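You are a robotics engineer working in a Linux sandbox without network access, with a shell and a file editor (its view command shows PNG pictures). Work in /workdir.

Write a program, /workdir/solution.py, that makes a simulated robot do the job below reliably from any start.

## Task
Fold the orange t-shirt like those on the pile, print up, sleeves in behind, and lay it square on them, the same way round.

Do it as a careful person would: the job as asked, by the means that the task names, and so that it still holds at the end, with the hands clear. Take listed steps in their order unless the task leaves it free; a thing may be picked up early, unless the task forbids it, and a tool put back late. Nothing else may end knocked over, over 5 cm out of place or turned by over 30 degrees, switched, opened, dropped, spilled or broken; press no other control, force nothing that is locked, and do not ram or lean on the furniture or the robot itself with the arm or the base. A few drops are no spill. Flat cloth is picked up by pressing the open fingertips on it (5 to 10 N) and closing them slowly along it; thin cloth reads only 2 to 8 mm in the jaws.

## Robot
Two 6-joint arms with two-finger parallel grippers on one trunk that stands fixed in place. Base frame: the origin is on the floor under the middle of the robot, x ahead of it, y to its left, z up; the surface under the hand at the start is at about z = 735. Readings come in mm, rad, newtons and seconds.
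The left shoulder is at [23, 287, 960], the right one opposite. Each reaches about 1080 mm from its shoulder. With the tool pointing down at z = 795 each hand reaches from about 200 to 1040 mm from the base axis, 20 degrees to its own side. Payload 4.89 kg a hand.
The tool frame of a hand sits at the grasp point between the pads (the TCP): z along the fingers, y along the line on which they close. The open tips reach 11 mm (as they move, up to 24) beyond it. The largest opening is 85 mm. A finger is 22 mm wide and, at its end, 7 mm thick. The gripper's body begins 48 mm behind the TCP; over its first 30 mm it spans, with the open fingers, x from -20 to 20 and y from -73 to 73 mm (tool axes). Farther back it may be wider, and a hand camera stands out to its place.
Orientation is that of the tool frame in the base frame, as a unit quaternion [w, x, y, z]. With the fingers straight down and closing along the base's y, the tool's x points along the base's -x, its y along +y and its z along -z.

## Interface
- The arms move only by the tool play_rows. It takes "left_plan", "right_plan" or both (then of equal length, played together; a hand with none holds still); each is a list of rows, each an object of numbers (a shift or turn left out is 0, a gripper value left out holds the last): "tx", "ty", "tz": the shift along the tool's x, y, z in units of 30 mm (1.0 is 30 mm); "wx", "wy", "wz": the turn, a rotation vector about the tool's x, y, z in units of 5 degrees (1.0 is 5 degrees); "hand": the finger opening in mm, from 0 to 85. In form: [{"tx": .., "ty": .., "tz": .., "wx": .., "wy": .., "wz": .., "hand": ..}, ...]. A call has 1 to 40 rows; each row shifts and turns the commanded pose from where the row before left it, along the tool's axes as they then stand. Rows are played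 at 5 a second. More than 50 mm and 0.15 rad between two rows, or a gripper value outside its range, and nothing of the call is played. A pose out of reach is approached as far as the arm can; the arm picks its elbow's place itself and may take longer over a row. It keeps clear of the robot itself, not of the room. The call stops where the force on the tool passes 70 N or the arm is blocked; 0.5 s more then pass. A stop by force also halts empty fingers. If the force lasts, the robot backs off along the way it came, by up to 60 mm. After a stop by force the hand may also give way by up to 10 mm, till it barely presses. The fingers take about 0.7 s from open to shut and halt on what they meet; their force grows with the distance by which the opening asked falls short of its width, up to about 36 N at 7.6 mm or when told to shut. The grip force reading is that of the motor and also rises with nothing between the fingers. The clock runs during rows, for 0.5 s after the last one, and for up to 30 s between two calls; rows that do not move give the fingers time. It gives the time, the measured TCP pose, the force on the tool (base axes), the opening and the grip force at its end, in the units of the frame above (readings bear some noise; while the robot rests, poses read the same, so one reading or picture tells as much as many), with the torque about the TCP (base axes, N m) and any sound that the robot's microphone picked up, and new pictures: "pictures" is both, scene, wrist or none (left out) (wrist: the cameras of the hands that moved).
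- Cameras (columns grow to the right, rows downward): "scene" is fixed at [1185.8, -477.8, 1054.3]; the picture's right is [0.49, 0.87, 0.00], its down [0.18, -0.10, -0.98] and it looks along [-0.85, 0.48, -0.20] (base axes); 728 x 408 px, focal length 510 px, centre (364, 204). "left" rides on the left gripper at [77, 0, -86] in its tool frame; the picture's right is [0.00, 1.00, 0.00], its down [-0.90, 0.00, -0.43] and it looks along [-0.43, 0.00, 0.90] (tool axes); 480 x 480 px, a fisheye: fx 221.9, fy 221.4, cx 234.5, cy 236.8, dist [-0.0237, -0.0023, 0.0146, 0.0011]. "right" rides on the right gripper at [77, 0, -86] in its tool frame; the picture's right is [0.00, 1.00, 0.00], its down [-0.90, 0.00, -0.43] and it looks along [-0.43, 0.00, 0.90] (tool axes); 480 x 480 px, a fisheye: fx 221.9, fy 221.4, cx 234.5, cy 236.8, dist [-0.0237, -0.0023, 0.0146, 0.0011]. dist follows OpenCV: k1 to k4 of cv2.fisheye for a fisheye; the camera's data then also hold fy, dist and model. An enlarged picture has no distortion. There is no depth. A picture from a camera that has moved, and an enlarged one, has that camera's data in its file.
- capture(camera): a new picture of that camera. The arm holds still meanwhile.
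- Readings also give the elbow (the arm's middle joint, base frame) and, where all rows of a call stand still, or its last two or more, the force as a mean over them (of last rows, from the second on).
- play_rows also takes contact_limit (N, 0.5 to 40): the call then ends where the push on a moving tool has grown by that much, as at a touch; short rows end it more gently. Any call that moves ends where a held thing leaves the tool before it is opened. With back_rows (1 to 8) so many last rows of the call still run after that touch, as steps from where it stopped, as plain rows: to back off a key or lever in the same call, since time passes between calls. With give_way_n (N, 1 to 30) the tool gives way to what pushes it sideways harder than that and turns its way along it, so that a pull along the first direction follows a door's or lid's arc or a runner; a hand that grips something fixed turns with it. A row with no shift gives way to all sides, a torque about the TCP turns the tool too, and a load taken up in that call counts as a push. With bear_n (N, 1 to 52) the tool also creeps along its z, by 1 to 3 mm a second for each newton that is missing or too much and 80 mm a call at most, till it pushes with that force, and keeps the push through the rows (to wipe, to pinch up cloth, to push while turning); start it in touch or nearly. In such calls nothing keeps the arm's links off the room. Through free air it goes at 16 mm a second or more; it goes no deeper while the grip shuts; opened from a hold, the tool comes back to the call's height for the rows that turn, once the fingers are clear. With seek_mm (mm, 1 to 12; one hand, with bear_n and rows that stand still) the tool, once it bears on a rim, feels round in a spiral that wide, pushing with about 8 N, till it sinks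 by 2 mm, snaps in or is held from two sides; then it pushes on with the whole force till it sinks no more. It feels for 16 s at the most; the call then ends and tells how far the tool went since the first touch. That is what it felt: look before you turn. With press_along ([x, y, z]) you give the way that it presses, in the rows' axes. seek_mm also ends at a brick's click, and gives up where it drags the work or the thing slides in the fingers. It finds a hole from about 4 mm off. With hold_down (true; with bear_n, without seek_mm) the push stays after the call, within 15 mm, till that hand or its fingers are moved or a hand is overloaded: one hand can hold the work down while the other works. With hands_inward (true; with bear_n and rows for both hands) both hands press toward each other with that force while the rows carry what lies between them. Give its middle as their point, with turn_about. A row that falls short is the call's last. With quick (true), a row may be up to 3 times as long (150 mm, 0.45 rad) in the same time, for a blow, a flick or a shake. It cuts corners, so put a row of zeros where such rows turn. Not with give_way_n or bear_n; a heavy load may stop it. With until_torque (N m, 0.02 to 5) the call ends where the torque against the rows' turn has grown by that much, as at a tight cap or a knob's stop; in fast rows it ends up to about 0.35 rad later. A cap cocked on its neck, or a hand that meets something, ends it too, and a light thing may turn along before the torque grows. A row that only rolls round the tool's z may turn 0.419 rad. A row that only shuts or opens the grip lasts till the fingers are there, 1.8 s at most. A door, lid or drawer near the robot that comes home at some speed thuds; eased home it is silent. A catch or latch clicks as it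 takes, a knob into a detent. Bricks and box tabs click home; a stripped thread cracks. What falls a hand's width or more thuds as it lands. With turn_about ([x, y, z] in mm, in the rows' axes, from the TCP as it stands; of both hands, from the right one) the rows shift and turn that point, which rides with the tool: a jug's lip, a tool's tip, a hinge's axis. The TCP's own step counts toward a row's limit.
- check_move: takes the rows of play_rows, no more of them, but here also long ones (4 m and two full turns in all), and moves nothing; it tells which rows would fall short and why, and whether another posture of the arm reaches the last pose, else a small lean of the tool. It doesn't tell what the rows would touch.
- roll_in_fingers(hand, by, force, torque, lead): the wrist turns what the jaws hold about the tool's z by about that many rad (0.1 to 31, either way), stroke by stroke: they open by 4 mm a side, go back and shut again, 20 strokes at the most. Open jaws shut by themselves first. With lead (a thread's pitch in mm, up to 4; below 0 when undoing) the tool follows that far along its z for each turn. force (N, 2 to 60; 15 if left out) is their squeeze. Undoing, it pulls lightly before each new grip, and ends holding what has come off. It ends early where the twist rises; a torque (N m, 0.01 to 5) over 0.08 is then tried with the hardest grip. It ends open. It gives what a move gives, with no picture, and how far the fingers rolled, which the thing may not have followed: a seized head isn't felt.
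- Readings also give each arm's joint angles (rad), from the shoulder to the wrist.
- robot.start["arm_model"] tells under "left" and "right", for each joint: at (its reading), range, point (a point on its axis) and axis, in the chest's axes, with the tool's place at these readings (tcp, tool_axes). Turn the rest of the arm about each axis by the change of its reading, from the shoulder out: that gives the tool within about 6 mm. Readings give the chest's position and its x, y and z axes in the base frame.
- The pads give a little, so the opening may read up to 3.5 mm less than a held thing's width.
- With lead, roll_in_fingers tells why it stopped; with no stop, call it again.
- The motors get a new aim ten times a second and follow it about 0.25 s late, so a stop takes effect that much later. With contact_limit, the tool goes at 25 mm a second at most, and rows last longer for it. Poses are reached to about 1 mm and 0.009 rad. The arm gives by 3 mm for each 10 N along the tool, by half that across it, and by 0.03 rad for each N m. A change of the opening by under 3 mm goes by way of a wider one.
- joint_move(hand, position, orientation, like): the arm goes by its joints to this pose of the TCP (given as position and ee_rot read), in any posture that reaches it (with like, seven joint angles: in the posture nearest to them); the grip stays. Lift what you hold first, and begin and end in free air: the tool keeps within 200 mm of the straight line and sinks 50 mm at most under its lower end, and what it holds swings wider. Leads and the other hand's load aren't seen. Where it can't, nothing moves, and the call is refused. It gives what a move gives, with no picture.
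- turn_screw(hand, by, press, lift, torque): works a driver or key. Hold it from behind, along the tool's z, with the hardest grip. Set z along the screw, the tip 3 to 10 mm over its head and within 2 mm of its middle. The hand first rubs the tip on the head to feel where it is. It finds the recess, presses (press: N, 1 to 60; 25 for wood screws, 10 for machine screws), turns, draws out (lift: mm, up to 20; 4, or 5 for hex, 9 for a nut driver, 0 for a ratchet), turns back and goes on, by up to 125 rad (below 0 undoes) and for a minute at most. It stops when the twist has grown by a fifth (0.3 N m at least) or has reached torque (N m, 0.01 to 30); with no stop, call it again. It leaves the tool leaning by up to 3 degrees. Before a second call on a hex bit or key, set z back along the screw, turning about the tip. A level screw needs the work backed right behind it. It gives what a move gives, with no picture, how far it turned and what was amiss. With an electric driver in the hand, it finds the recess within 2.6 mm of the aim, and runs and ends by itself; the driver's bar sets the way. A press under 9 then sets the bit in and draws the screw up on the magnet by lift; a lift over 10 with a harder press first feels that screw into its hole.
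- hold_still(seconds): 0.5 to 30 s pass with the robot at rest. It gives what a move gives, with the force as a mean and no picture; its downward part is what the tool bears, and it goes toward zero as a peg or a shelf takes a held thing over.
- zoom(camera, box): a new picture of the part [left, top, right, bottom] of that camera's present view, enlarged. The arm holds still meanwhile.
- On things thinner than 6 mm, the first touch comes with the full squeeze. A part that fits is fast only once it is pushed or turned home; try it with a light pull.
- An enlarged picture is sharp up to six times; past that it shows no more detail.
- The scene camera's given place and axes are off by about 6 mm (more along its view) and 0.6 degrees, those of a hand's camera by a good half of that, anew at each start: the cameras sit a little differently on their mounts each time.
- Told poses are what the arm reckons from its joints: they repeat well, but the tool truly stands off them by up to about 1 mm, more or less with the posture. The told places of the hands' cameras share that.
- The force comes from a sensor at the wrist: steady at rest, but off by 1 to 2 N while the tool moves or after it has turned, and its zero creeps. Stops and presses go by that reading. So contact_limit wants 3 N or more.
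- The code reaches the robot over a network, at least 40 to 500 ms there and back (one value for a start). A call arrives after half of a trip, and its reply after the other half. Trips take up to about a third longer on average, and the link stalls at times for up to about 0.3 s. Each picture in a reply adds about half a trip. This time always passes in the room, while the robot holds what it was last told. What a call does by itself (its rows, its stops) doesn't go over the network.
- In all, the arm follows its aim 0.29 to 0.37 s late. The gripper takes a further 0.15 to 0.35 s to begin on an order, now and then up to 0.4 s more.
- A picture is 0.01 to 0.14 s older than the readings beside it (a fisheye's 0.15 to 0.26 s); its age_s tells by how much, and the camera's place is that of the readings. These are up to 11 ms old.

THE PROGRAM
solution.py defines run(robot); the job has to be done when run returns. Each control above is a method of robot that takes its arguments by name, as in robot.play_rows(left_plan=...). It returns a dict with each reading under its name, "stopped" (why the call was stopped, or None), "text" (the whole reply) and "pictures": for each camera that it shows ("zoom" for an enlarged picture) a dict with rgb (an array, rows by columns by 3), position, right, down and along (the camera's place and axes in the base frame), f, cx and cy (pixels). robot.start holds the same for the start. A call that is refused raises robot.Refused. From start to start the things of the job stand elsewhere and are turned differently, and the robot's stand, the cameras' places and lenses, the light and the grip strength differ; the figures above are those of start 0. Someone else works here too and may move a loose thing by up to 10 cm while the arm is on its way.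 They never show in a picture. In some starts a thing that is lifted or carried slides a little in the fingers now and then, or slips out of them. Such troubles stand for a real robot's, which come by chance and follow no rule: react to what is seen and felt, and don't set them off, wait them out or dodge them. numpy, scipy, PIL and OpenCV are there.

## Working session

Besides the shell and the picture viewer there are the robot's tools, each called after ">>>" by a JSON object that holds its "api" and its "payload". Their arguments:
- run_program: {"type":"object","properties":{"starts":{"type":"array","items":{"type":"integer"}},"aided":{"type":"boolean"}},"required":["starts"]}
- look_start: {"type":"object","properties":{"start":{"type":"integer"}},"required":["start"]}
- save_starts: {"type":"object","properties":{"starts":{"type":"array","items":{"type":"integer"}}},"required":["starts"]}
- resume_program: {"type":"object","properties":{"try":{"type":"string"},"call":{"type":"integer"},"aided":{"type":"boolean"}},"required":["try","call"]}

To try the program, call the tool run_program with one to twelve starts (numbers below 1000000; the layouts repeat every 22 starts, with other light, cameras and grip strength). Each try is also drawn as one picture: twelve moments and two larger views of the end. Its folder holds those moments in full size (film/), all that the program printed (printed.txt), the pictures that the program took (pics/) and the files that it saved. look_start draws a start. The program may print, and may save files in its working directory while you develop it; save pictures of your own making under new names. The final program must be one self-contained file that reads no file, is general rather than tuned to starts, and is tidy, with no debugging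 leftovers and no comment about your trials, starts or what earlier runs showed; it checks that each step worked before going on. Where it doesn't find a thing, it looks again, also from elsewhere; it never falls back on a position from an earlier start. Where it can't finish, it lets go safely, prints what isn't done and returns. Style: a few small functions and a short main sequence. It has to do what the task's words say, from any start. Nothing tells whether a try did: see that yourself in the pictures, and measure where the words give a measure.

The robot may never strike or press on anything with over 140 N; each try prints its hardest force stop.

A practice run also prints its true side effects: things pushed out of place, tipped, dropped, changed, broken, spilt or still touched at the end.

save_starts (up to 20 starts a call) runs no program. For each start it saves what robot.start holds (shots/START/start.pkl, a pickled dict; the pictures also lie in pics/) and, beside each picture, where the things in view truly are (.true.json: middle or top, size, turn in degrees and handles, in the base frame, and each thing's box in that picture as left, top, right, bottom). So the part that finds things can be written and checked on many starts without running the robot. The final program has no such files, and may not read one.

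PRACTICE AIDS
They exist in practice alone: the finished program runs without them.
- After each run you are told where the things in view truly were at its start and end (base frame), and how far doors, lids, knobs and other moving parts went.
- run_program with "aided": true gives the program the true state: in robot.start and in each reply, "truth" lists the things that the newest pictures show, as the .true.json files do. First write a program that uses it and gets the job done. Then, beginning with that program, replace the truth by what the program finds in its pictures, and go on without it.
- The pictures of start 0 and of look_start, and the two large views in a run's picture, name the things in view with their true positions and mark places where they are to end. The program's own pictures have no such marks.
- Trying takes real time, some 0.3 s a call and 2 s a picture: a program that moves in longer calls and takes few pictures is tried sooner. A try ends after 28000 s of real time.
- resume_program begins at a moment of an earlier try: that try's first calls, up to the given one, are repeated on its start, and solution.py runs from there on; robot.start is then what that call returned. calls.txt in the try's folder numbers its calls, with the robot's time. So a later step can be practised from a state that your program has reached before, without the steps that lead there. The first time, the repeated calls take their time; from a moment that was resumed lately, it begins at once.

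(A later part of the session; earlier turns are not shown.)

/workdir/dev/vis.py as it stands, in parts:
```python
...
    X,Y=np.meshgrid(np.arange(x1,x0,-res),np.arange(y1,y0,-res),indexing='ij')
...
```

View /workdir/v/a.jpg

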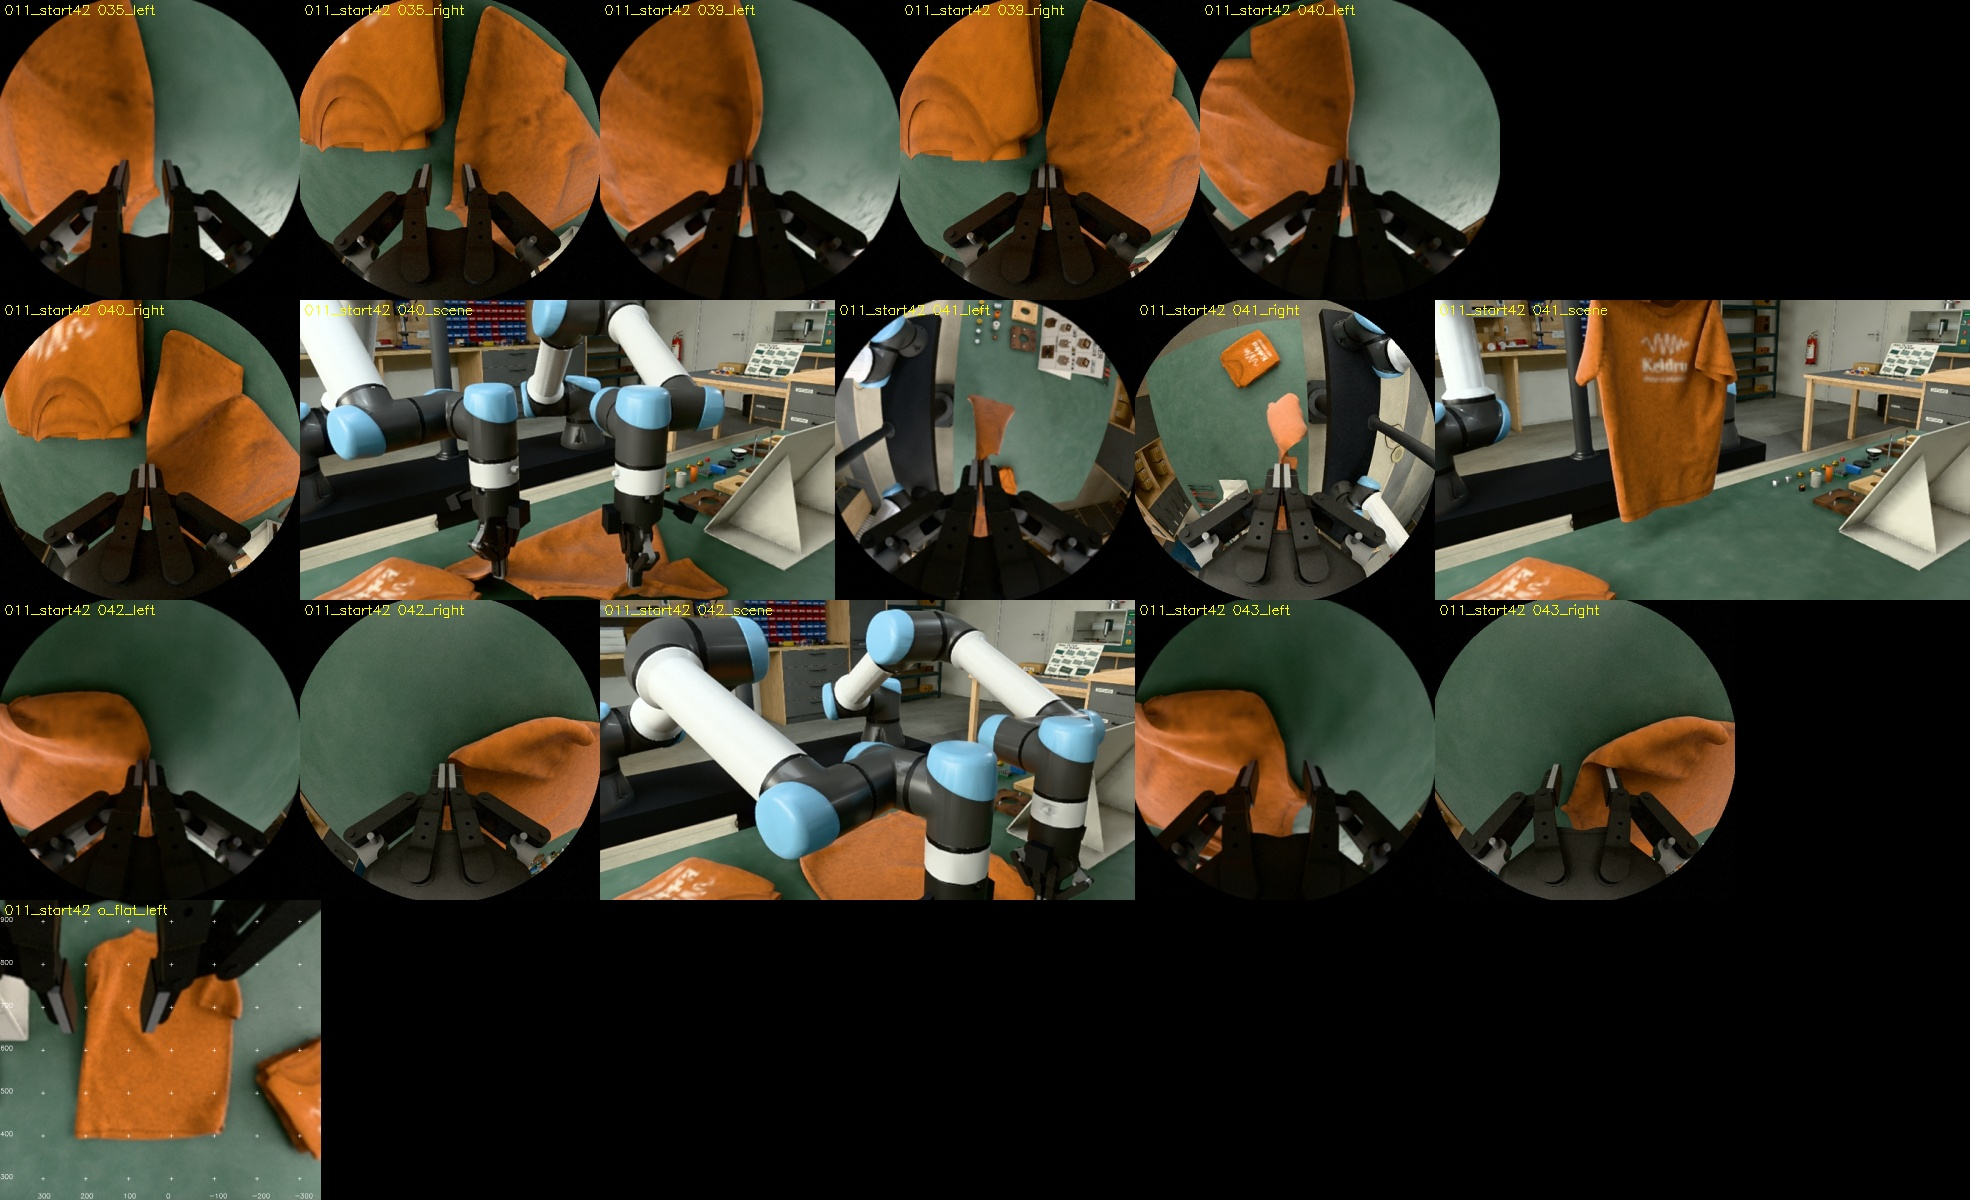

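```bash
cd /workdir && ls dev runs && cat dev/lib0.py dev/kin.py
```

```text
dev:
e.py
e008.py
flip.py
ids.py
kin.py
lib0.py
mkids.py
mont.py
s1.py
s2.py
vis.py

runs:
003_start4
004_start1
004_start20
004_start23
004_start4
005_start0
005_start1
005_start12
005_start15
005_start2
005_start20
005_start23
005_start4
005_start5
005_start7
005_start8
005_start9
006_start1
006_start2
006_start20
006_start4
006_start7
008_start20
008_start26
008_start4
008_start42
008_start48
008_start64
008_start70
008_start86
008_start92
009_start42
010_start42
011_start42
import time
import numpy as np, cv2
from scipy.spatial.transform import Rotation as Rot, Slerp
HANDS=('left','right')
UP=np.array([0,0,1.])
def unit(v):
    v=np.asarray(v,float);return v/np.linalg.norm(v)
def frame(z,x):
    """tool axes: z along fingers, x (camera side) as near to x as can be"""
    z=unit(z);x=np.asarray(x,float);x=unit(x-z*(x@z));return np.column_stack([x,np.cross(z,x),z])
DOWN=frame([0,0,-1],[-1,0,0])
def rz(d): return Rot.from_euler('z',d,degrees=True).as_matrix()
def project(cam,P):
    d=np.asarray(P,float)-np.asarray(cam['position'])
    x,y,z=d@np.asarray(cam['right']),d@np.asarray(cam['down']),d@np.asarray(cam['along'])
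    if cam.get('model')=='fisheye':
        r=np.hypot(x,y)+1e-9;th=np.arctan2(r,z);k=cam['dist'];t2=th*th
        td=th*(1+t2*(k[0]+t2*(k[1]+t2*(k[2]+t2*k[3]))))
        return cam['cx']+cam['f']*td*x/r,cam['cy']+cam['fy']*td*y/r,th
    zz=np.maximum(z,1e-6)
    return cam['cx']+cam['f']*x/zz,cam['cy']+cam.get('fy',cam['f'])*y/zz,np.arctan2(np.hypot(x,y),z)
def L(*a):
    with open('log.txt','a') as f: print(*a,file=f)
class Bot:
    def __init__(s,robot):
        s.r=robot;s.last=robot.start;s.t0=time.time()
    def pose(s,h):
        q=s.last[h+'_ee_rot']
        return np.array(s.last[h+'_position'],float),Rot.from_quat([*q[1:],q[0]]).as_matrix()
    def log(s,tag=''):
        l=s.last
        L(f"[{tag}] t={l['time']:.1f} real={time.time()-s.t0:.0f} stop={l['stopped']}")
        for h in HANDS: L('   ',h,l[h+'_position'],'F',l[h+'_ft_force'],'w',l[h+'_width'],'g',l[h+'_grip_force'],'q',l[h+'_joint angles'])
        for k in l['text'].split('\n'):
            if 'reach' in k or 'sound' in k or 'stopped' in k: L('   !',k)
        for t in l.get('truth') or []:
            if t['name']=='orange t-shirt': L('    T',np.array(t['own_corners']+[t['neck']]).astype(int).tolist(),t['lies_open'],t['top_z'])
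    def move(s,speed=200,turn=35,grip=None,n=None,**kw):
        """kw: left=/right= (pos,R) or list of them"""
        goals={h:kw.pop(h) for h in HANDS if h in kw}
        goals={h:(g if isinstance(g,list) else [g]) for h,g in goals.items()}
        cur={h:s.pose(h) for h in goals};rows={h:[] for h in goals}
        for i in range(len(next(iter(goals.values())))):
            tg={h:(cur[h][0] if g[i][0] is None else np.asarray(g[i][0],float),cur[h][1] if g[i][1] is None else g[i][1]) for h,g in goals.items()}
            k=n or max(1,int(np.ceil(max(max(np.linalg.norm(tg[h][0]-cur[h][0])/(speed/5),np.degrees(Rot.from_matrix(cur[h][1].T@tg[h][1]).magnitude())/(turn/5)) for h in goals))))
            for h in goals:
                p,R=cur[h];w=Rot.from_matrix(R.T@tg[h][1]).as_rotvec()/k;d=(tg[h][0]-p)/k
                for j in range(k):
                    t=R.T@d/30;a=np.degrees(w)/5
                    rows[h].append(dict(tx=t[0],ty=t[1],tz=t[2],wx=a[0],wy=a[1],wz=a[2]))
                    R=R@Rot.from_rotvec(w).as_matrix()
            cur=tg
        for h in rows:
            rows[h]=[{k:float(v) for k,v in r.items()} for r in rows[h]]
            if grip is not None: rows[h][0]['hand']=grip
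        return s.play(rows,**kw)
    def play(s,rows,**kw):
        N=len(next(iter(rows.values())));pics=kw.pop('pictures',None)
        for i in range(0,N,40):
            e=dict(pictures=pics) if pics and i+40>=N else {}
            s.last=s.r.play_rows(**{h+'_plan':r[i:i+40] for h,r in rows.items()},**kw,**e)
            if s.last['stopped']: break
        return s.last
    def hand(s,hs,w,n=1,**kw):
        return s.play({h:[dict(hand=float(np.clip(x,0,85))) for x in np.linspace(s.last[h+'_width'],w,n+1)[1:]] for h in hs},**kw)
    def zoom_at(s,h,P,half):
        cam=s.r.capture(camera=h)['pictures'][h]
        u,v,_=project(cam,P);H,W=cam['rgb'].shape[:2]
        z=s.r.zoom(camera=h,box=[int(max(0,u-half)),int(max(0,v-half)),int(min(W,u+half)),int(min(H,v+half))])
        print({k:(v.shape if k=='rgb' else v) for k,v in z['pictures']['zoom'].items()})
        return z
def joints(hand,p,R):
    """vectorised IK; returns q (...,6) and stretch (distance shoulder-wrist)"""
    m=np.array([1,-1.,1]) if hand=='left' else np.ones(3)
    p=np.asarray(p,float)*m;z=R[...,2]*m;x=R[...,0]*m
    w=p-242*z-[60,-420,960]
    q0=np.arctan2(w[...,1],w[...,0])-np.arcsin(np.minimum(1,134/np.hypot(w[...,0],w[...,1])))
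    e=np.stack([np.cos(q0),np.sin(q0),0*q0],-1);n=np.cross(UP,e)
    a=np.cross(z,n);a/=np.linalg.norm(a,axis=-1,keepdims=True)+1e-9
    dot=lambda u,v:(u*v).sum(-1)
    w=w-100*a;r,h=dot(w,e),w[...,2];d=np.hypot(r,h)
    q2=np.arccos(np.clip((d*d-425**2-392**2)/(2*425*392),-1,1))
    q1=np.arctan2(r,h)-np.arctan2(392*np.sin(q2),425+392*np.cos(q2))
    q3=q1+q2+np.arctan2(a[...,2],dot(a,e));q3=(q3+1.3)%(2*np.pi)-1.3
    q4=np.arccos(dot(z,n))
    q5=np.arctan2(dot(np.cross(-a,x),z),dot(-a,x))
    return np.stack([q0,q1,q2,q3,q4,q5],-1),d
```

```bash
cd /workdir && cat dev/s1.py dev/s2.py dev/e008.py dev/e.py dev/vis.py dev/mont.py
```

```text
BASE={'left':np.array([60,420,960.]),'right':np.array([60,-420,960.])}
OTHER={'left':'right','right':'left'};SIDE={'left':1,'right':-1}
def orange(rgb):
    g=cv2.GaussianBlur(rgb.astype('f4'),(0,0),.8)+3
    R,G,B=g[...,0],g[...,1],g[...,2]
    return (G<.72*R)&(B<.6*R)&(G-B<.52*(R-B))&(G-B>.1*(R-B))&(R>25)
def level(h,P,swing=0,roll=0,dip=0):
    """tool level, pointing from the arm's base to P, camera beneath"""
    u=rz(SIDE[h]*(10-swing))@unit((np.asarray(P)-BASE[h])*[1,1,0])
    z=u*np.cos(np.radians(dip))-UP*np.sin(np.radians(dip))
    return frame(z,-UP-u)@rz(SIDE[h]*roll)
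def carve(cams,top):
    g=np.arange(-180,181,6.);P=np.stack(np.meshgrid(g,g,np.arange(-760,-150,5.),indexing='ij'),-1).reshape(-1,3)+top
    for c in cams:
        m=orange(c['rgb']);u,v,th=project(c,P);ok=(u>=0)&(u<479)&(v>=0)&(v<479)&(th<1.1)
        P=P[ok];P=P[m[np.rint(v[ok]).astype(int),np.rint(u[ok]).astype(int)]]
    from scipy import ndimage
    I=np.rint((P-top-[-180,-180,-760])/[6,6,5]).astype(int);V=np.zeros((61,61,123),bool);V[tuple(I.T)]=1
    lab=ndimage.label(V,np.ones((3,3,3)))[0][tuple(I.T)]
    return P[lab==np.bincount(lab).argmax()]
def lowest(P):
    z=P[:,2].min();low=P[P[:,2]<z+6];c=low[np.argmin(np.linalg.norm(low-low.mean(0),axis=1))]
    near=P[(P[:,2]<z+30)&(np.linalg.norm(P[:,:2]-c[:2],axis=1)<35)]
    return np.r_[near[:,:2].mean(0),z]
def rough_bottom(c,top):
    u=np.cross(UP,unit((top-c['position'])*[1,1,0]))
    A,Z=np.meshgrid(np.arange(-180,181,4.),np.arange(-760,0,4.));P=top+A[...,None]*u+Z[...,None]*UP
    x,y,th=project(c,P);m=cv2.remap(orange(c['rgb']).astype('u1'),x.astype('f4'),y.astype('f4'),0)
    m[P[...,2]<c['position'][2]+10]=0
    n,lab,st,_=cv2.connectedComponentsWithStats(m);k=1+st[1:,4].argmax()
    return P[lab==k][:,2].min()
def take_lowest(b,h,top):
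    cams=[];o=OTHER[h];axis=top+b.pose(o)[1][:,2]*25
    R=level(h,top,24);p=axis-R[:,2]*200;p[2]=970
    c=b.move(**{h:(p,R)},grip=85,pictures='wrist',speed=240,turn=42)['pictures'][h]
    z=rough_bottom(c,axis);L('rough',z)
    for sw in (24,-24):
        R=level(h,top,sw);p=axis-R[:,2]*190;p[2]=max(z+77-15,960)
        cams.append(b.move(**{h:(p,R)},pictures='wrist',speed=240,turn=42)['pictures'][h])
    tip=lowest(carve(cams,axis));L('tip2',tip.round())
    R=level(h,top,0);p=axis-R[:,2]*170;p[2]=tip[2]+77
    cams.append(b.move(**{h:(p,R)},pictures='wrist',speed=240,turn=42)['pictures'][h])
    tip=lowest(carve(cams,axis));L('tip3',tip.round(),'drop',top[2]-tip[2]);b.log('look')
    R=level(h,top,dip=-np.clip((tip[2]-1000)/6,0,25))
    g=tip+[0,0,20]-R[:,2]*3;p[2]=tip[2]-45+R[2,2]*-150
    b.move(**{h:[(p,R),(g-[0,0,55],R),(g,R)]},pictures='wrist',speed=200);b.log('at')
    b.hand([h],0,pictures='wrist');b.log('closed');L(b.last['text'][:150])
    return top[2]-g[2]
def swap(b,h,top,drop):
    o=OTHER[h];ph=b.pose(h)[0]
    side=np.array([0,SIDE[o],0.])
    b.move(**{h:[(top-[0,0,330]-side*90,level(h,top,roll=60)),(top,level(h,top,roll=100))],
              o:[(top-[0,0,200]+side*170,level(o,top,roll=60)),(top-[0,0,drop*.75]+side*110,level(o,top,roll=30,dip=20))]},speed=240,turn=42)
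    b.hand([o],60);p,R=b.pose(o)
    b.move(**{o:(p-R[:,2]*110+side*30,R)});b.log('swapped')
TABLE=735.
def dirv(deg): return np.array([np.cos(np.radians(deg)),np.sin(np.radians(deg)),0])
def grip_frame(cam_deg,tilt=0,roll=0):
    """camera side toward cam_deg; tilt>0 leans the hand's body to the camera side; roll leans it about tool x"""
    return frame(-UP,dirv(cam_deg))@Rot.from_euler('y',-tilt,degrees=True).as_matrix()@Rot.from_euler('x',roll,degrees=True).as_matrix()
def tcp(xy,h,R):
    """TCP for shut fingertips at xy, h over the table"""
    return (np.array([xy[0],xy[1],TABLE+h])-24*R[:,2],R)
def snap(b,name,hs=HANDS,box=(250,950,-350,400),z=738,res=1.25):
    x0,x1,y0,y1=box;X,Y=np.meshgrid(np.arange(x1,x0,-res),np.arange(y1,y0,-res),indexing='ij')
    for h in hs:
        c=b.last['pictures'][h];u,v,th=project(c,np.dstack([X,Y,X*0+z]))
        im=cv2.remap(c['rgb'],u.astype('f4'),v.astype('f4'),cv2.INTER_CUBIC)[:,:,::-1].copy()
        for x in range(300,x1,100):
            cv2.putText(im,str(x),(0,int((x1-x)/res)),0,.4,(255,255,255))
            for y in range(-600,y1,100):
                cv2.drawMarker(im,(int((y1-y)/res),int((x1-x)/res)),(255,255,255),0,6);cv2.putText(im,str(y),(int((y1-y)/res)-10,im.shape[0]-4),0,.4,(255,255,255))
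        cv2.imwrite(f'o_{name}_{h}.png',im)
def eye(h,xy,z=1200):
    R=grip_frame(180,-25.5);return (np.array([xy[0],xy[1],z])-R@[77,0,-86],R)
def pinch(b,G,opening=30,force=7,lift=90,h0=1):
    b.move(**{h:[tcp(p,lift,R),tcp(p,h0+18,R)] for h,(p,R) in G.items()},grip=opening,speed=240,turn=42,pictures='wrist');b.log('near')
    f0={h:b.last[h+'_ft_force'][2] for h in G};H={h:h0 for h in G}
    for i in range(8):
        b.move(**{h:tcp(p,H[h],R) for h,(p,R) in G.items()},speed=40);b.log('borne')
        f={h:b.last[h+'_ft_force'][2]-f0[h] for h in G};L(f)
        if all(abs(v-force)<3 for v in f.values()): break
        H={h:(b.pose(h)[0]+24*G[h][1][:,2])[2]-TABLE-force*.3 for h in G}
    b.play({h:[dict(hand=0)] for h in G},pictures='wrist');b.log('pinched')
def T(b): return np.array([t for t in b.last['truth'] if t['name']=='orange t-shirt'][0]['own_corners'])
def take(b,h,top,k):
    o=OTHER[h];axis=top+b.pose(o)[1][:,2]*25
    R=level(h,top,22,dip=10);p=axis-R[:,2]*200;p[2]=1080
    b.move(**{h:(p,R)},grip=85,pictures='wrist',speed=240,turn=42);b.log('v1');z=T(b)[:,2].min()
    for sw,dz in ((-22,10),(0,60)):
        R=level(h,top,sw,dip=10);p=axis-R[:,2]*180;p[2]=z+dz
        b.move(**{h:(p,R)},pictures='wrist',speed=240,turn=42);b.log('v')
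    tip=T(b)[k];R=level(h,top,dip=0);g=tip+unit(top-tip)*16
    b.move(**{h:[(g-R[:,2]*130-[0,0,45],R),(g-[0,0,45],R)]},pictures='wrist',speed=200,grip=85 if tip[2]<z+30 else 45);b.log('below')
    b.move(**{h:(g,R)},pictures='wrist',speed=200)
    b.hand([h],0,pictures='wrist');b.log('closed')
    return np.linalg.norm(top-g)
def overview(b):
    b.move(**{h:[(b.pose(h)[0]+[-30,0,120],None),([640,85+SIDE[h]*130,1150],frame([0,0,-1],[-1,0,0]))] for h in HANDS},pictures='both',speed=240,turn=42);b.log('over')
    b.hand(HANDS,85,pictures='wrist')
def run(robot):
    b=Bot(robot);b.log('start');var={4:1,20:2,26:3,42:3,48:4,64:4,70:5,86:5,92:6}[start_id(robot)]
    sh=[t for t in robot.start['truth'] if t['name']=='orange t-shirt'][0]
    c=np.array(sh['centre']);p=c.copy();p[2]=820
    h='left';o=OTHER[h]
    top=np.array([760,30,1610.])
    R=level(h,p,dip=90)
    b.move(**{h:[(p+[0,0,100],R),(p,R)]},grip=40);b.log('at');b.hand([h],0);b.log('closed')
    Ro=level(o,top,22,dip=10);po=top-Ro[:,2]*230;po[2]=1080
    b.move(**{h:[(p+[0,0,300],level(h,p,dip=55)),(top,level(h,top,roll=60))],o:[(po+[0,SIDE[o]*120,0],level(o,top,10,dip=45)),(po,Ro)]},speed=240,turn=42);b.log('up')
    seq={1:[],2:[3],3:[3,1],4:[3,2],5:[3,1,0],6:[3,1]}[var];two=var in(3,4,5)
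    for i,k in enumerate(seq):
        h=OTHER[h];drop=take(b,h,top,k)
        if b.last[h+'_width']<.8: L('MISS');return
        if i<len(seq)-1 or not two: swap(b,h,top,drop)
    if two:
        W=drop+5
        def at(x,z,dip): return {k:(np.array([x,60+SIDE[k]*W/2,z]),level(k,[x,60+SIDE[k]*W/2,z],swing=-15,roll=90,dip=dip)) for k in HANDS}
        b.move(**at(850,1200,35),pictures='both');b.log('spread')
        w=[at(880,1130 if var!=3 else 1000,40),at(380,790,55),at(350,772,55)]
        b.move(**{k:[x[k] for x in w] for k in HANDS},pictures='both');b.log('laid');b.hand(HANDS,35)
    else:
        o=OTHER[h];park=([450,SIDE[o]*400,1150],DOWN)
        b.move(**{h:[([880,85,1250],level(h,top,roll=90,dip=30)),([880,85,1130],level(h,top,roll=90,dip=40)),([380,85,790],level(h,top,roll=90,dip=70)),([330,85,772],level(h,top,roll=90,dip=70))],o:[park]*4},pictures='both');b.log('laid');b.hand([h],35)
    overview(b)
def run(robot):
    b=Bot(robot)
    b.move(**{h:(b.pose(h)[0]+[90,0,120],None) for h in HANDS},speed=240)
    G={'left':((733,-3),grip_frame(66)),'right':((580,-166),grip_frame(-153))}
    pinch(b,G)
    if min(b.last[h+'_width'] for h in HANDS)<.8: return
    b.move(**{h:tcp(p,60,R) for h,(p,R) in G.items()},pictures='both');b.log('lifted')
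    W=np.hypot(153,163)/2
    def at(x,z,roll=0): return {h:tcp((x,20+SIDE[h]*W),z,grip_frame(SIDE[h]*95,0,roll*SIDE[h])) for h in HANDS}
    def go(*w,**k): b.move(**{h:[x[h] for x in w] for h in HANDS},**k)
    go(at(600,530),at(380,530),pictures='both');b.log('hang')
    go(at(380,460),at(820,35),at(850,12),pictures='both');b.log('laid')
    b.hand(HANDS,40,pictures='wrist');go(at(865,60),{h:eye(h,(600,20+SIDE[h]*130)) for h in HANDS},pictures='both',speed=240,turn=42);b.log('over');snap(b,'flat')
import numpy as np,cv2,pickle,json
def project(cam,P):
    d=np.asarray(P,float)-np.asarray(cam['position'])
    x,y,z=d@np.asarray(cam['right']),d@np.asarray(cam['down']),d@np.asarray(cam['along'])
    if cam.get('model')=='fisheye':
        r=np.hypot(x,y)+1e-9;th=np.arctan2(r,z);k=cam['dist'];t2=th*th
        td=th*(1+t2*(k[0]+t2*(k[1]+t2*(k[2]+t2*k[3]))))
        return cam['cx']+cam['f']*td*x/r,cam['cy']+cam['fy']*td*y/r,th
    zz=np.maximum(z,1e-6)
    return cam['cx']+cam['f']*x/zz,cam['cy']+cam.get('fy',cam['f'])*y/zz,np.arctan2(np.hypot(x,y),z)
def ortho(cam,z=735,x0=0,x1=1400,y0=-1000,y1=1100,res=3):
    X,Y=np.meshgrid(np.arange(x1,x0,-res),np.arange(y1,y0,-res),indexing='ij')
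    u,v,th=project(cam,np.dstack([X,Y,np.full(X.shape,z)]))
    im=cv2.remap(cam['rgb'],u.astype('f4'),v.astype('f4'),cv2.INTER_CUBIC)
    im[th>1.15]=0
    return im,th
def loadpic(p):
    c=json.load(open(p.replace('.png','.json')));c['rgb']=cv2.imread(p)[:,:,::-1].copy();return c
def truth(s):
    th={}
    for c in ['right','left','scene']:
        for t in json.load(open(f'/workdir/shots/{s}/pics/000_{c}.true.json'))['things']:
            th[(t['name'],tuple(t['centre']))]=t
    return list(th.values())
import sys,cv2,numpy as np
# usage: mont.py out cols height files...
out,cols,H=sys.argv[1],int(sys.argv[2]),int(sys.argv[3]);ims=[]
for f in sys.argv[4:]:
    im=cv2.imread(f);im=cv2.resize(im,(int(im.shape[1]*H/im.shape[0]),H),interpolation=cv2.INTER_AREA if H<im.shape[0] else cv2.INTER_CUBIC)
    p=f.split('/');cv2.putText(im,(p[1][:14]+' ' if p[0]=='runs' else '')+p[-1][:-4],(4,14),0,.45,(0,255,255),1);ims.append(im)
rows=[np.hstack(ims[i:i+cols]) for i in range(0,len(ims),cols)];W=max(r.shape[1] for r in rows)
cv2.imwrite(out,np.vstack([np.pad(r,((0,0),(0,W-r.shape[1]),(0,0))) for r in rows]))
```

```bash
cd /workdir && ls runs/011_start42 runs/011_start42/* | head -80; cat runs/011_start42/calls.txt; cat runs/011_start42/log.txt
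```

```text
runs/011_start42/calls.txt
runs/011_start42/film.png
runs/011_start42/log.txt
runs/011_start42/o_flat_left.png
runs/011_start42/o_flat_right.png
runs/011_start42/printed.txt
runs/011_start42/solution.py

runs/011_start42:
calls.txt
film
film.png
log.txt
o_flat_left.png
o_flat_right.png
pics
printed.txt
solution.py

runs/011_start42/film:
00_56s.png
01_62s.png
02_62s.png
03_67s.png
04_67s.png
05_72s.png
06_72s.png
07_78s.png
08_78s.png
09_83s.png
10_83s.png
11_83s.png

runs/011_start42/pics:
033_left.json
033_left.png
033_right.json
033_right.png
035_left.json
035_left.png
035_right.json
035_right.png
039_left.json
039_left.png
039_right.json
039_right.png
040_left.json
040_left.png
040_right.json
040_right.png
040_scene.json
040_scene.png
041_left.json
041_left.png
041_right.json
041_right.png
041_scene.json
041_scene.png
042_left.json
042_left.png
042_right.json
042_right.png
042_scene.json
042_scene.png
043_left.json
043_left.png
043_right.json
043_right.png
044_left.json
044_left.png
044_right.json
044_right.png
044_scene.json
044_scene.png
1 3.5 s play_rows
2 9.1 s play_rows
3 13.8 s play_rows
4 14.7 s play_rows
5 16.7 s play_rows
6 18.0 s play_rows
7 20.3 s play_rows
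8 21.4 s play_rows
9 27.1 s play_rows
10 31.0 s play_rows
11 32.7 s play_rows
12 34.2 s play_rows
13 36.0 s play_rows
14 38.1 s play_rows
15 39.5 s play_rows
16 41.6 s play_rows
17 42.7 s play_rows
18 45.2 s play_rows
19 48.5 s play_rows
20 53.1 s play_rows
21 54.7 s play_rows
22 55.6 s play_rows
23 57.4 s play_rows
24 59.1 s play_rows
25 62.2 s play_rows
26 63.5 s play_rows
27 64.4 s play_rows
28 65.8 s play_rows
29 67.0 s play_rows
30 72.4 s play_rows
31 77.9 s play_rows
32 79.5 s play_rows
33 82.8 s play_rows
[near] t=62.2 real=5 stop=None
    left [732.8, -3.6, 778.3] F [-1.4, 1.1, -1.9] w 30.0 g 0.2 q [0.391, 0.935, 0.0, 1.147, 2.082, 1.569, -1.599]
    right [580.3, -166.0, 777.8] F [-0.4, 0.9, 2.2] w 30.4 g 0.0 q [0.223, 0.538, 0.0, 1.925, 2.464, 1.576, -0.248]
    T [[603, 139, 737], [443, 341, 737], [789, 177, 738], [420, -210, 748], [680, -87, 737]] 0.74 765.0
[borne] t=63.5 real=10 stop=None
    left [734.0, -2.7, 760.9] F [-1.8, 2.2, 1.3] w 30.0 g 0.7 q [0.391, 0.958, 0.0, 1.152, 2.11, 1.569, -1.599]
    right [580.2, -166.0, 761.1] F [-0.9, 0.7, 3.7] w 30.4 g 0.1 q [0.218, 0.569, 0.0, 1.936, 2.506, 1.564, -0.255]
    T [[603, 139, 737], [443, 341, 737], [789, 177, 738], [420, -210, 748], [680, -87, 737]] 0.74 765.0
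{'left': 3.2, 'right': 1.5}
[borne] t=64.4 real=15 stop=None
    left [733.3, -2.6, 760.7] F [-0.1, 2.0, 3.4] w 30.0 g 0.2 q [0.394, 0.958, 0.0, 1.154, 2.112, 1.578, -1.595]
    right [580.2, -165.8, 760.7] F [-1.6, 0.3, 9.4] w 30.8 g 0.7 q [0.222, 0.572, 0.0, 1.932, 2.506, 1.574, -0.25]
    T [[603, 139, 737], [443, 341, 737], [789, 177, 738], [420, -210, 748], [680, -87, 737]] 0.74 765.0
{'left': 5.3, 'right': 7.2}
[pinched] t=65.8 real=26 stop=None
    left [733.1, -2.6, 761.2] F [-3.6, 1.9, 5.4] w 2.0 g 23.5 q [0.393, 0.958, 0.0, 1.154, 2.112, 1.578, -1.595]
    right [580.5, -164.9, 761.1] F [-0.7, 2.7, 8.8] w 0.8 g 23.7 q [0.223, 0.571, 0.0, 1.93, 2.503, 1.574, -0.248]
    T [[604, 137, 737], [453, 341, 737], [794, 171, 737], [424, -210, 747], [688, -92, 739]] 0.73 765.0
[lifted] t=67.0 real=34 stop=None
    left [732.1, -3.3, 814.6] F [-1.6, 1.6, -3.5] w 2.0 g 23.5 q [0.393, 0.89, 0.0, 1.129, 2.016, 1.569, -1.597]
    right [579.4, -166.8, 815.3] F [-0.2, 1.2, 1.7] w 0.8 g 23.9 q [0.222, 0.464, 0.0, 1.909, 2.374, 1.576, -0.251]
    T [[605, 134, 737], [458, 339, 737], [796, 160, 737], [438, -216, 741], [687, -92, 784]] 0.72 800.0
[hang] t=72.4 real=62 stop=None
    left [380.1, 132.5, 1288.3] F [-1.2, 0.8, -2.2] w 2.0 g 23.7 q [0.417, -0.127, 0.0, 1.309, 1.183, 1.574, -1.068]
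    right [380.4, -93.5, 1289.7] F [-3.2, 1.6, 6.4] w 0.4 g 24.0 q [0.494, -0.061, 0.0, 1.246, 1.185, 1.566, -0.99]
    T [[404, -107, 811], [338, 168, 815], [398, 90, 1118], [334, -81, 1137], [404, 35, 1264]] 0.13 1274.0
[laid] t=77.9 real=92 stop=None
    left [849.7, 129.8, 771.2] F [-1.2, 1.6, -2.5] w 2.0 g 24.3 q [0.192, 1.058, 0.0, 0.922, 1.981, 1.571, -1.293]
    right [850.5, -91.5, 773.0] F [-3.5, 0.8, 6.5] w 0.8 g 23.9 q [0.237, 1.098, 0.0, 0.838, 1.939, 1.573, -1.246]
    T [[431, -108, 743], [407, 216, 737], [757, 132, 736], [721, -55, 741], [877, 34, 740]] 0.84 774.0
[over] t=82.8 real=109 stop=None
    left [632.5, 152.0, 1089.6] F [-1.1, 0.7, 0.1] w 40.0 g 0.1 q [0.19, 0.585, 0.0, 0.894, 1.04, 1.485, 0.171]
    right [634.1, -111.4, 1089.4] F [0.3, -0.4, -0.7] w 40.8 g 0.0 q [0.244, 0.635, 0.0, 0.815, 1.019, 1.463, 0.222]
    T [[431, -108, 743], [407, 216, 737], [756, 131, 736], [721, -55, 741], [876, 34, 737]] 0.84 773.0
```

View /workdir/start0/pics/000_scene.png

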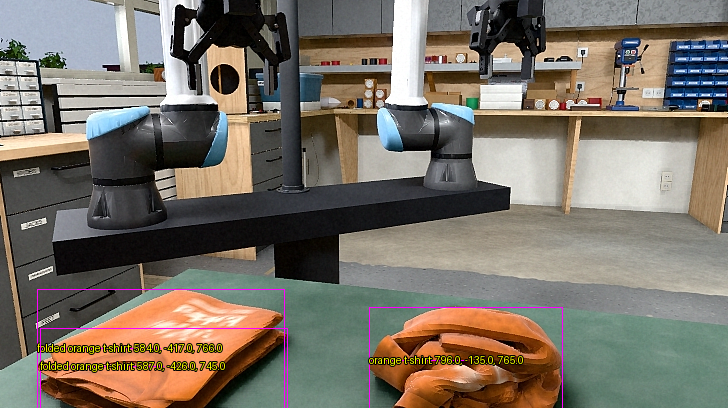

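View /workdir/runs/011_start42/film.png

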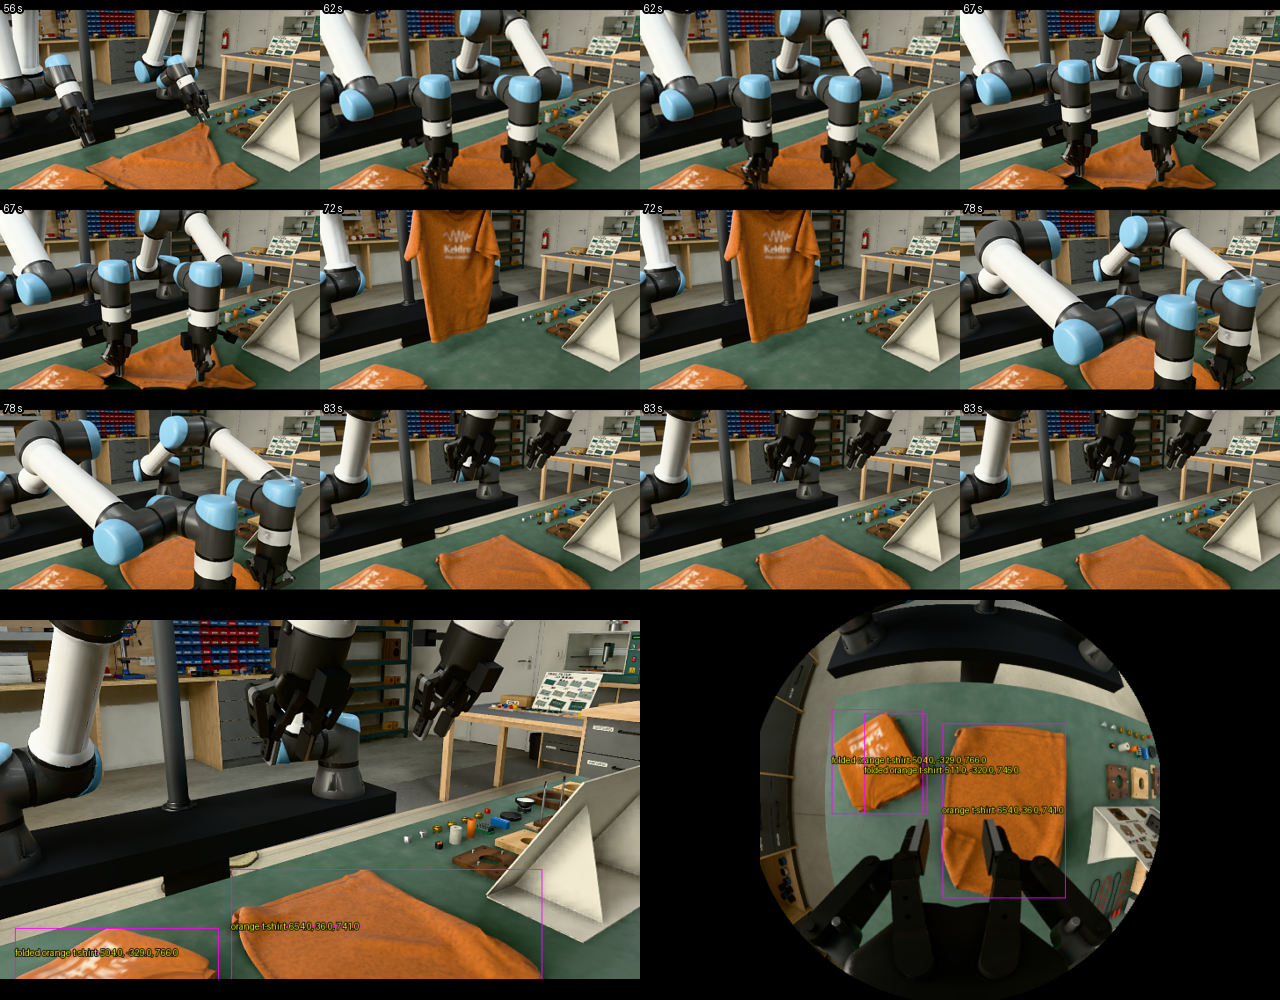

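```bash
cd /workdir && ls runs/008_start42/pics runs/009_start42 runs/010_start42| tr '\n' ' '; python3 dev/mont.py v/a.png 2 560 runs/009_start42/o_*.png runs/011_start42/o_flat_left.png
```

```text
runs/008_start42/pics: 000_left.json 000_left.png 000_right.json 000_right.png 000_scene.json 000_scene.png 005_right.json 005_right.png 007_right.json 007_right.png 008_right.json 008_right.png 009_right.json 009_right.png 011_right.json 011_right.png 012_right.json 012_right.png 018_left.json 018_left.png 019_left.json 019_left.png 021_left.json 021_left.png 022_left.json 022_left.png 023_left.json 023_left.png 024_left.json 024_left.png 026_left.json 026_left.png 026_right.json 026_right.png 026_scene.json 026_scene.png 027_left.json 027_left.png 027_right.json 027_right.png 027_scene.json 027_scene.png 029_left.json 029_left.png 029_right.json 029_right.png 029_scene.json 029_scene.png 030_left.json 030_left.png 030_right.json 030_right.png  runs/009_start42: calls.txt film film.png log.txt pics printed.txt solution.py  runs/010_start42: calls.txt film film.png log.txt o_flat_left.png o_flat_right.png pics printed.txt solution.py [ WARN:0@0.027] global loadsave.cpp:275 findDecoder imread_('runs/009_start42/o_*.png'): can't open/read file: check file path/integrity
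Traceback (most recent call last):
  File "/workdir/dev/mont.py", line 5, in <module>
    im=cv2.imread(f);im=cv2.resize(im,(int(im.shape[1]*H/im.shape[0]),H),interpolation=cv2.INTER_AREA if H<im.shape[0] else cv2.INTER_CUBIC)
                                           ^^^^^^^^
AttributeError: 'NoneType' object has no attribute 'shape'
```

View /workdir/v/a.png

```text
The path /workdir/v/a.png does not exist. Please provide a valid path.
```

```bash
cd /workdir && cat > dev/orth.py <<'E'
import sys,cv2,numpy as np
sys.path.insert(0,'/workdir/dev');from vis import *
# orth.py out x0 x1 y0 y1 res z pics...
out=sys.argv[1];x0,x1,y0,y1=map(int,sys.argv[2:6]);res=float(sys.argv[6]);z=float(sys.argv[7]);ims=[]
for p in sys.argv[8:]:
    im,_=ortho(loadpic(p),z,x0,x1,y0,y1,res);im=im[:,:,::-1].copy()
    for x in range(-1000,x1,50):
        if x%100==0: cv2.putText(im,str(x),(0,int((x1-x)/res)),0,.4,(255,255,255))
        for y in range(-1000,y1,50):
            cv2.drawMarker(im,(int((y1-y)/res),int((x1-x)/res)),(255,255,255),0,6 if x%100==0 and y%100==0 else 2)
            if y%100==0: cv2.putText(im,str(y),(int((y1-y)/res)-10,im.shape[0]-4),0,.4,(255,255,255))
    ims.append(im)
cv2.imwrite(out,np.hstack(ims))
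E
python3 dev/orth.py v/a.png 300 950 -300 400 1.1 738 runs/008_start42/pics/030_left.png runs/008_start42/pics/030_right.png
```

```text
(no output)
```

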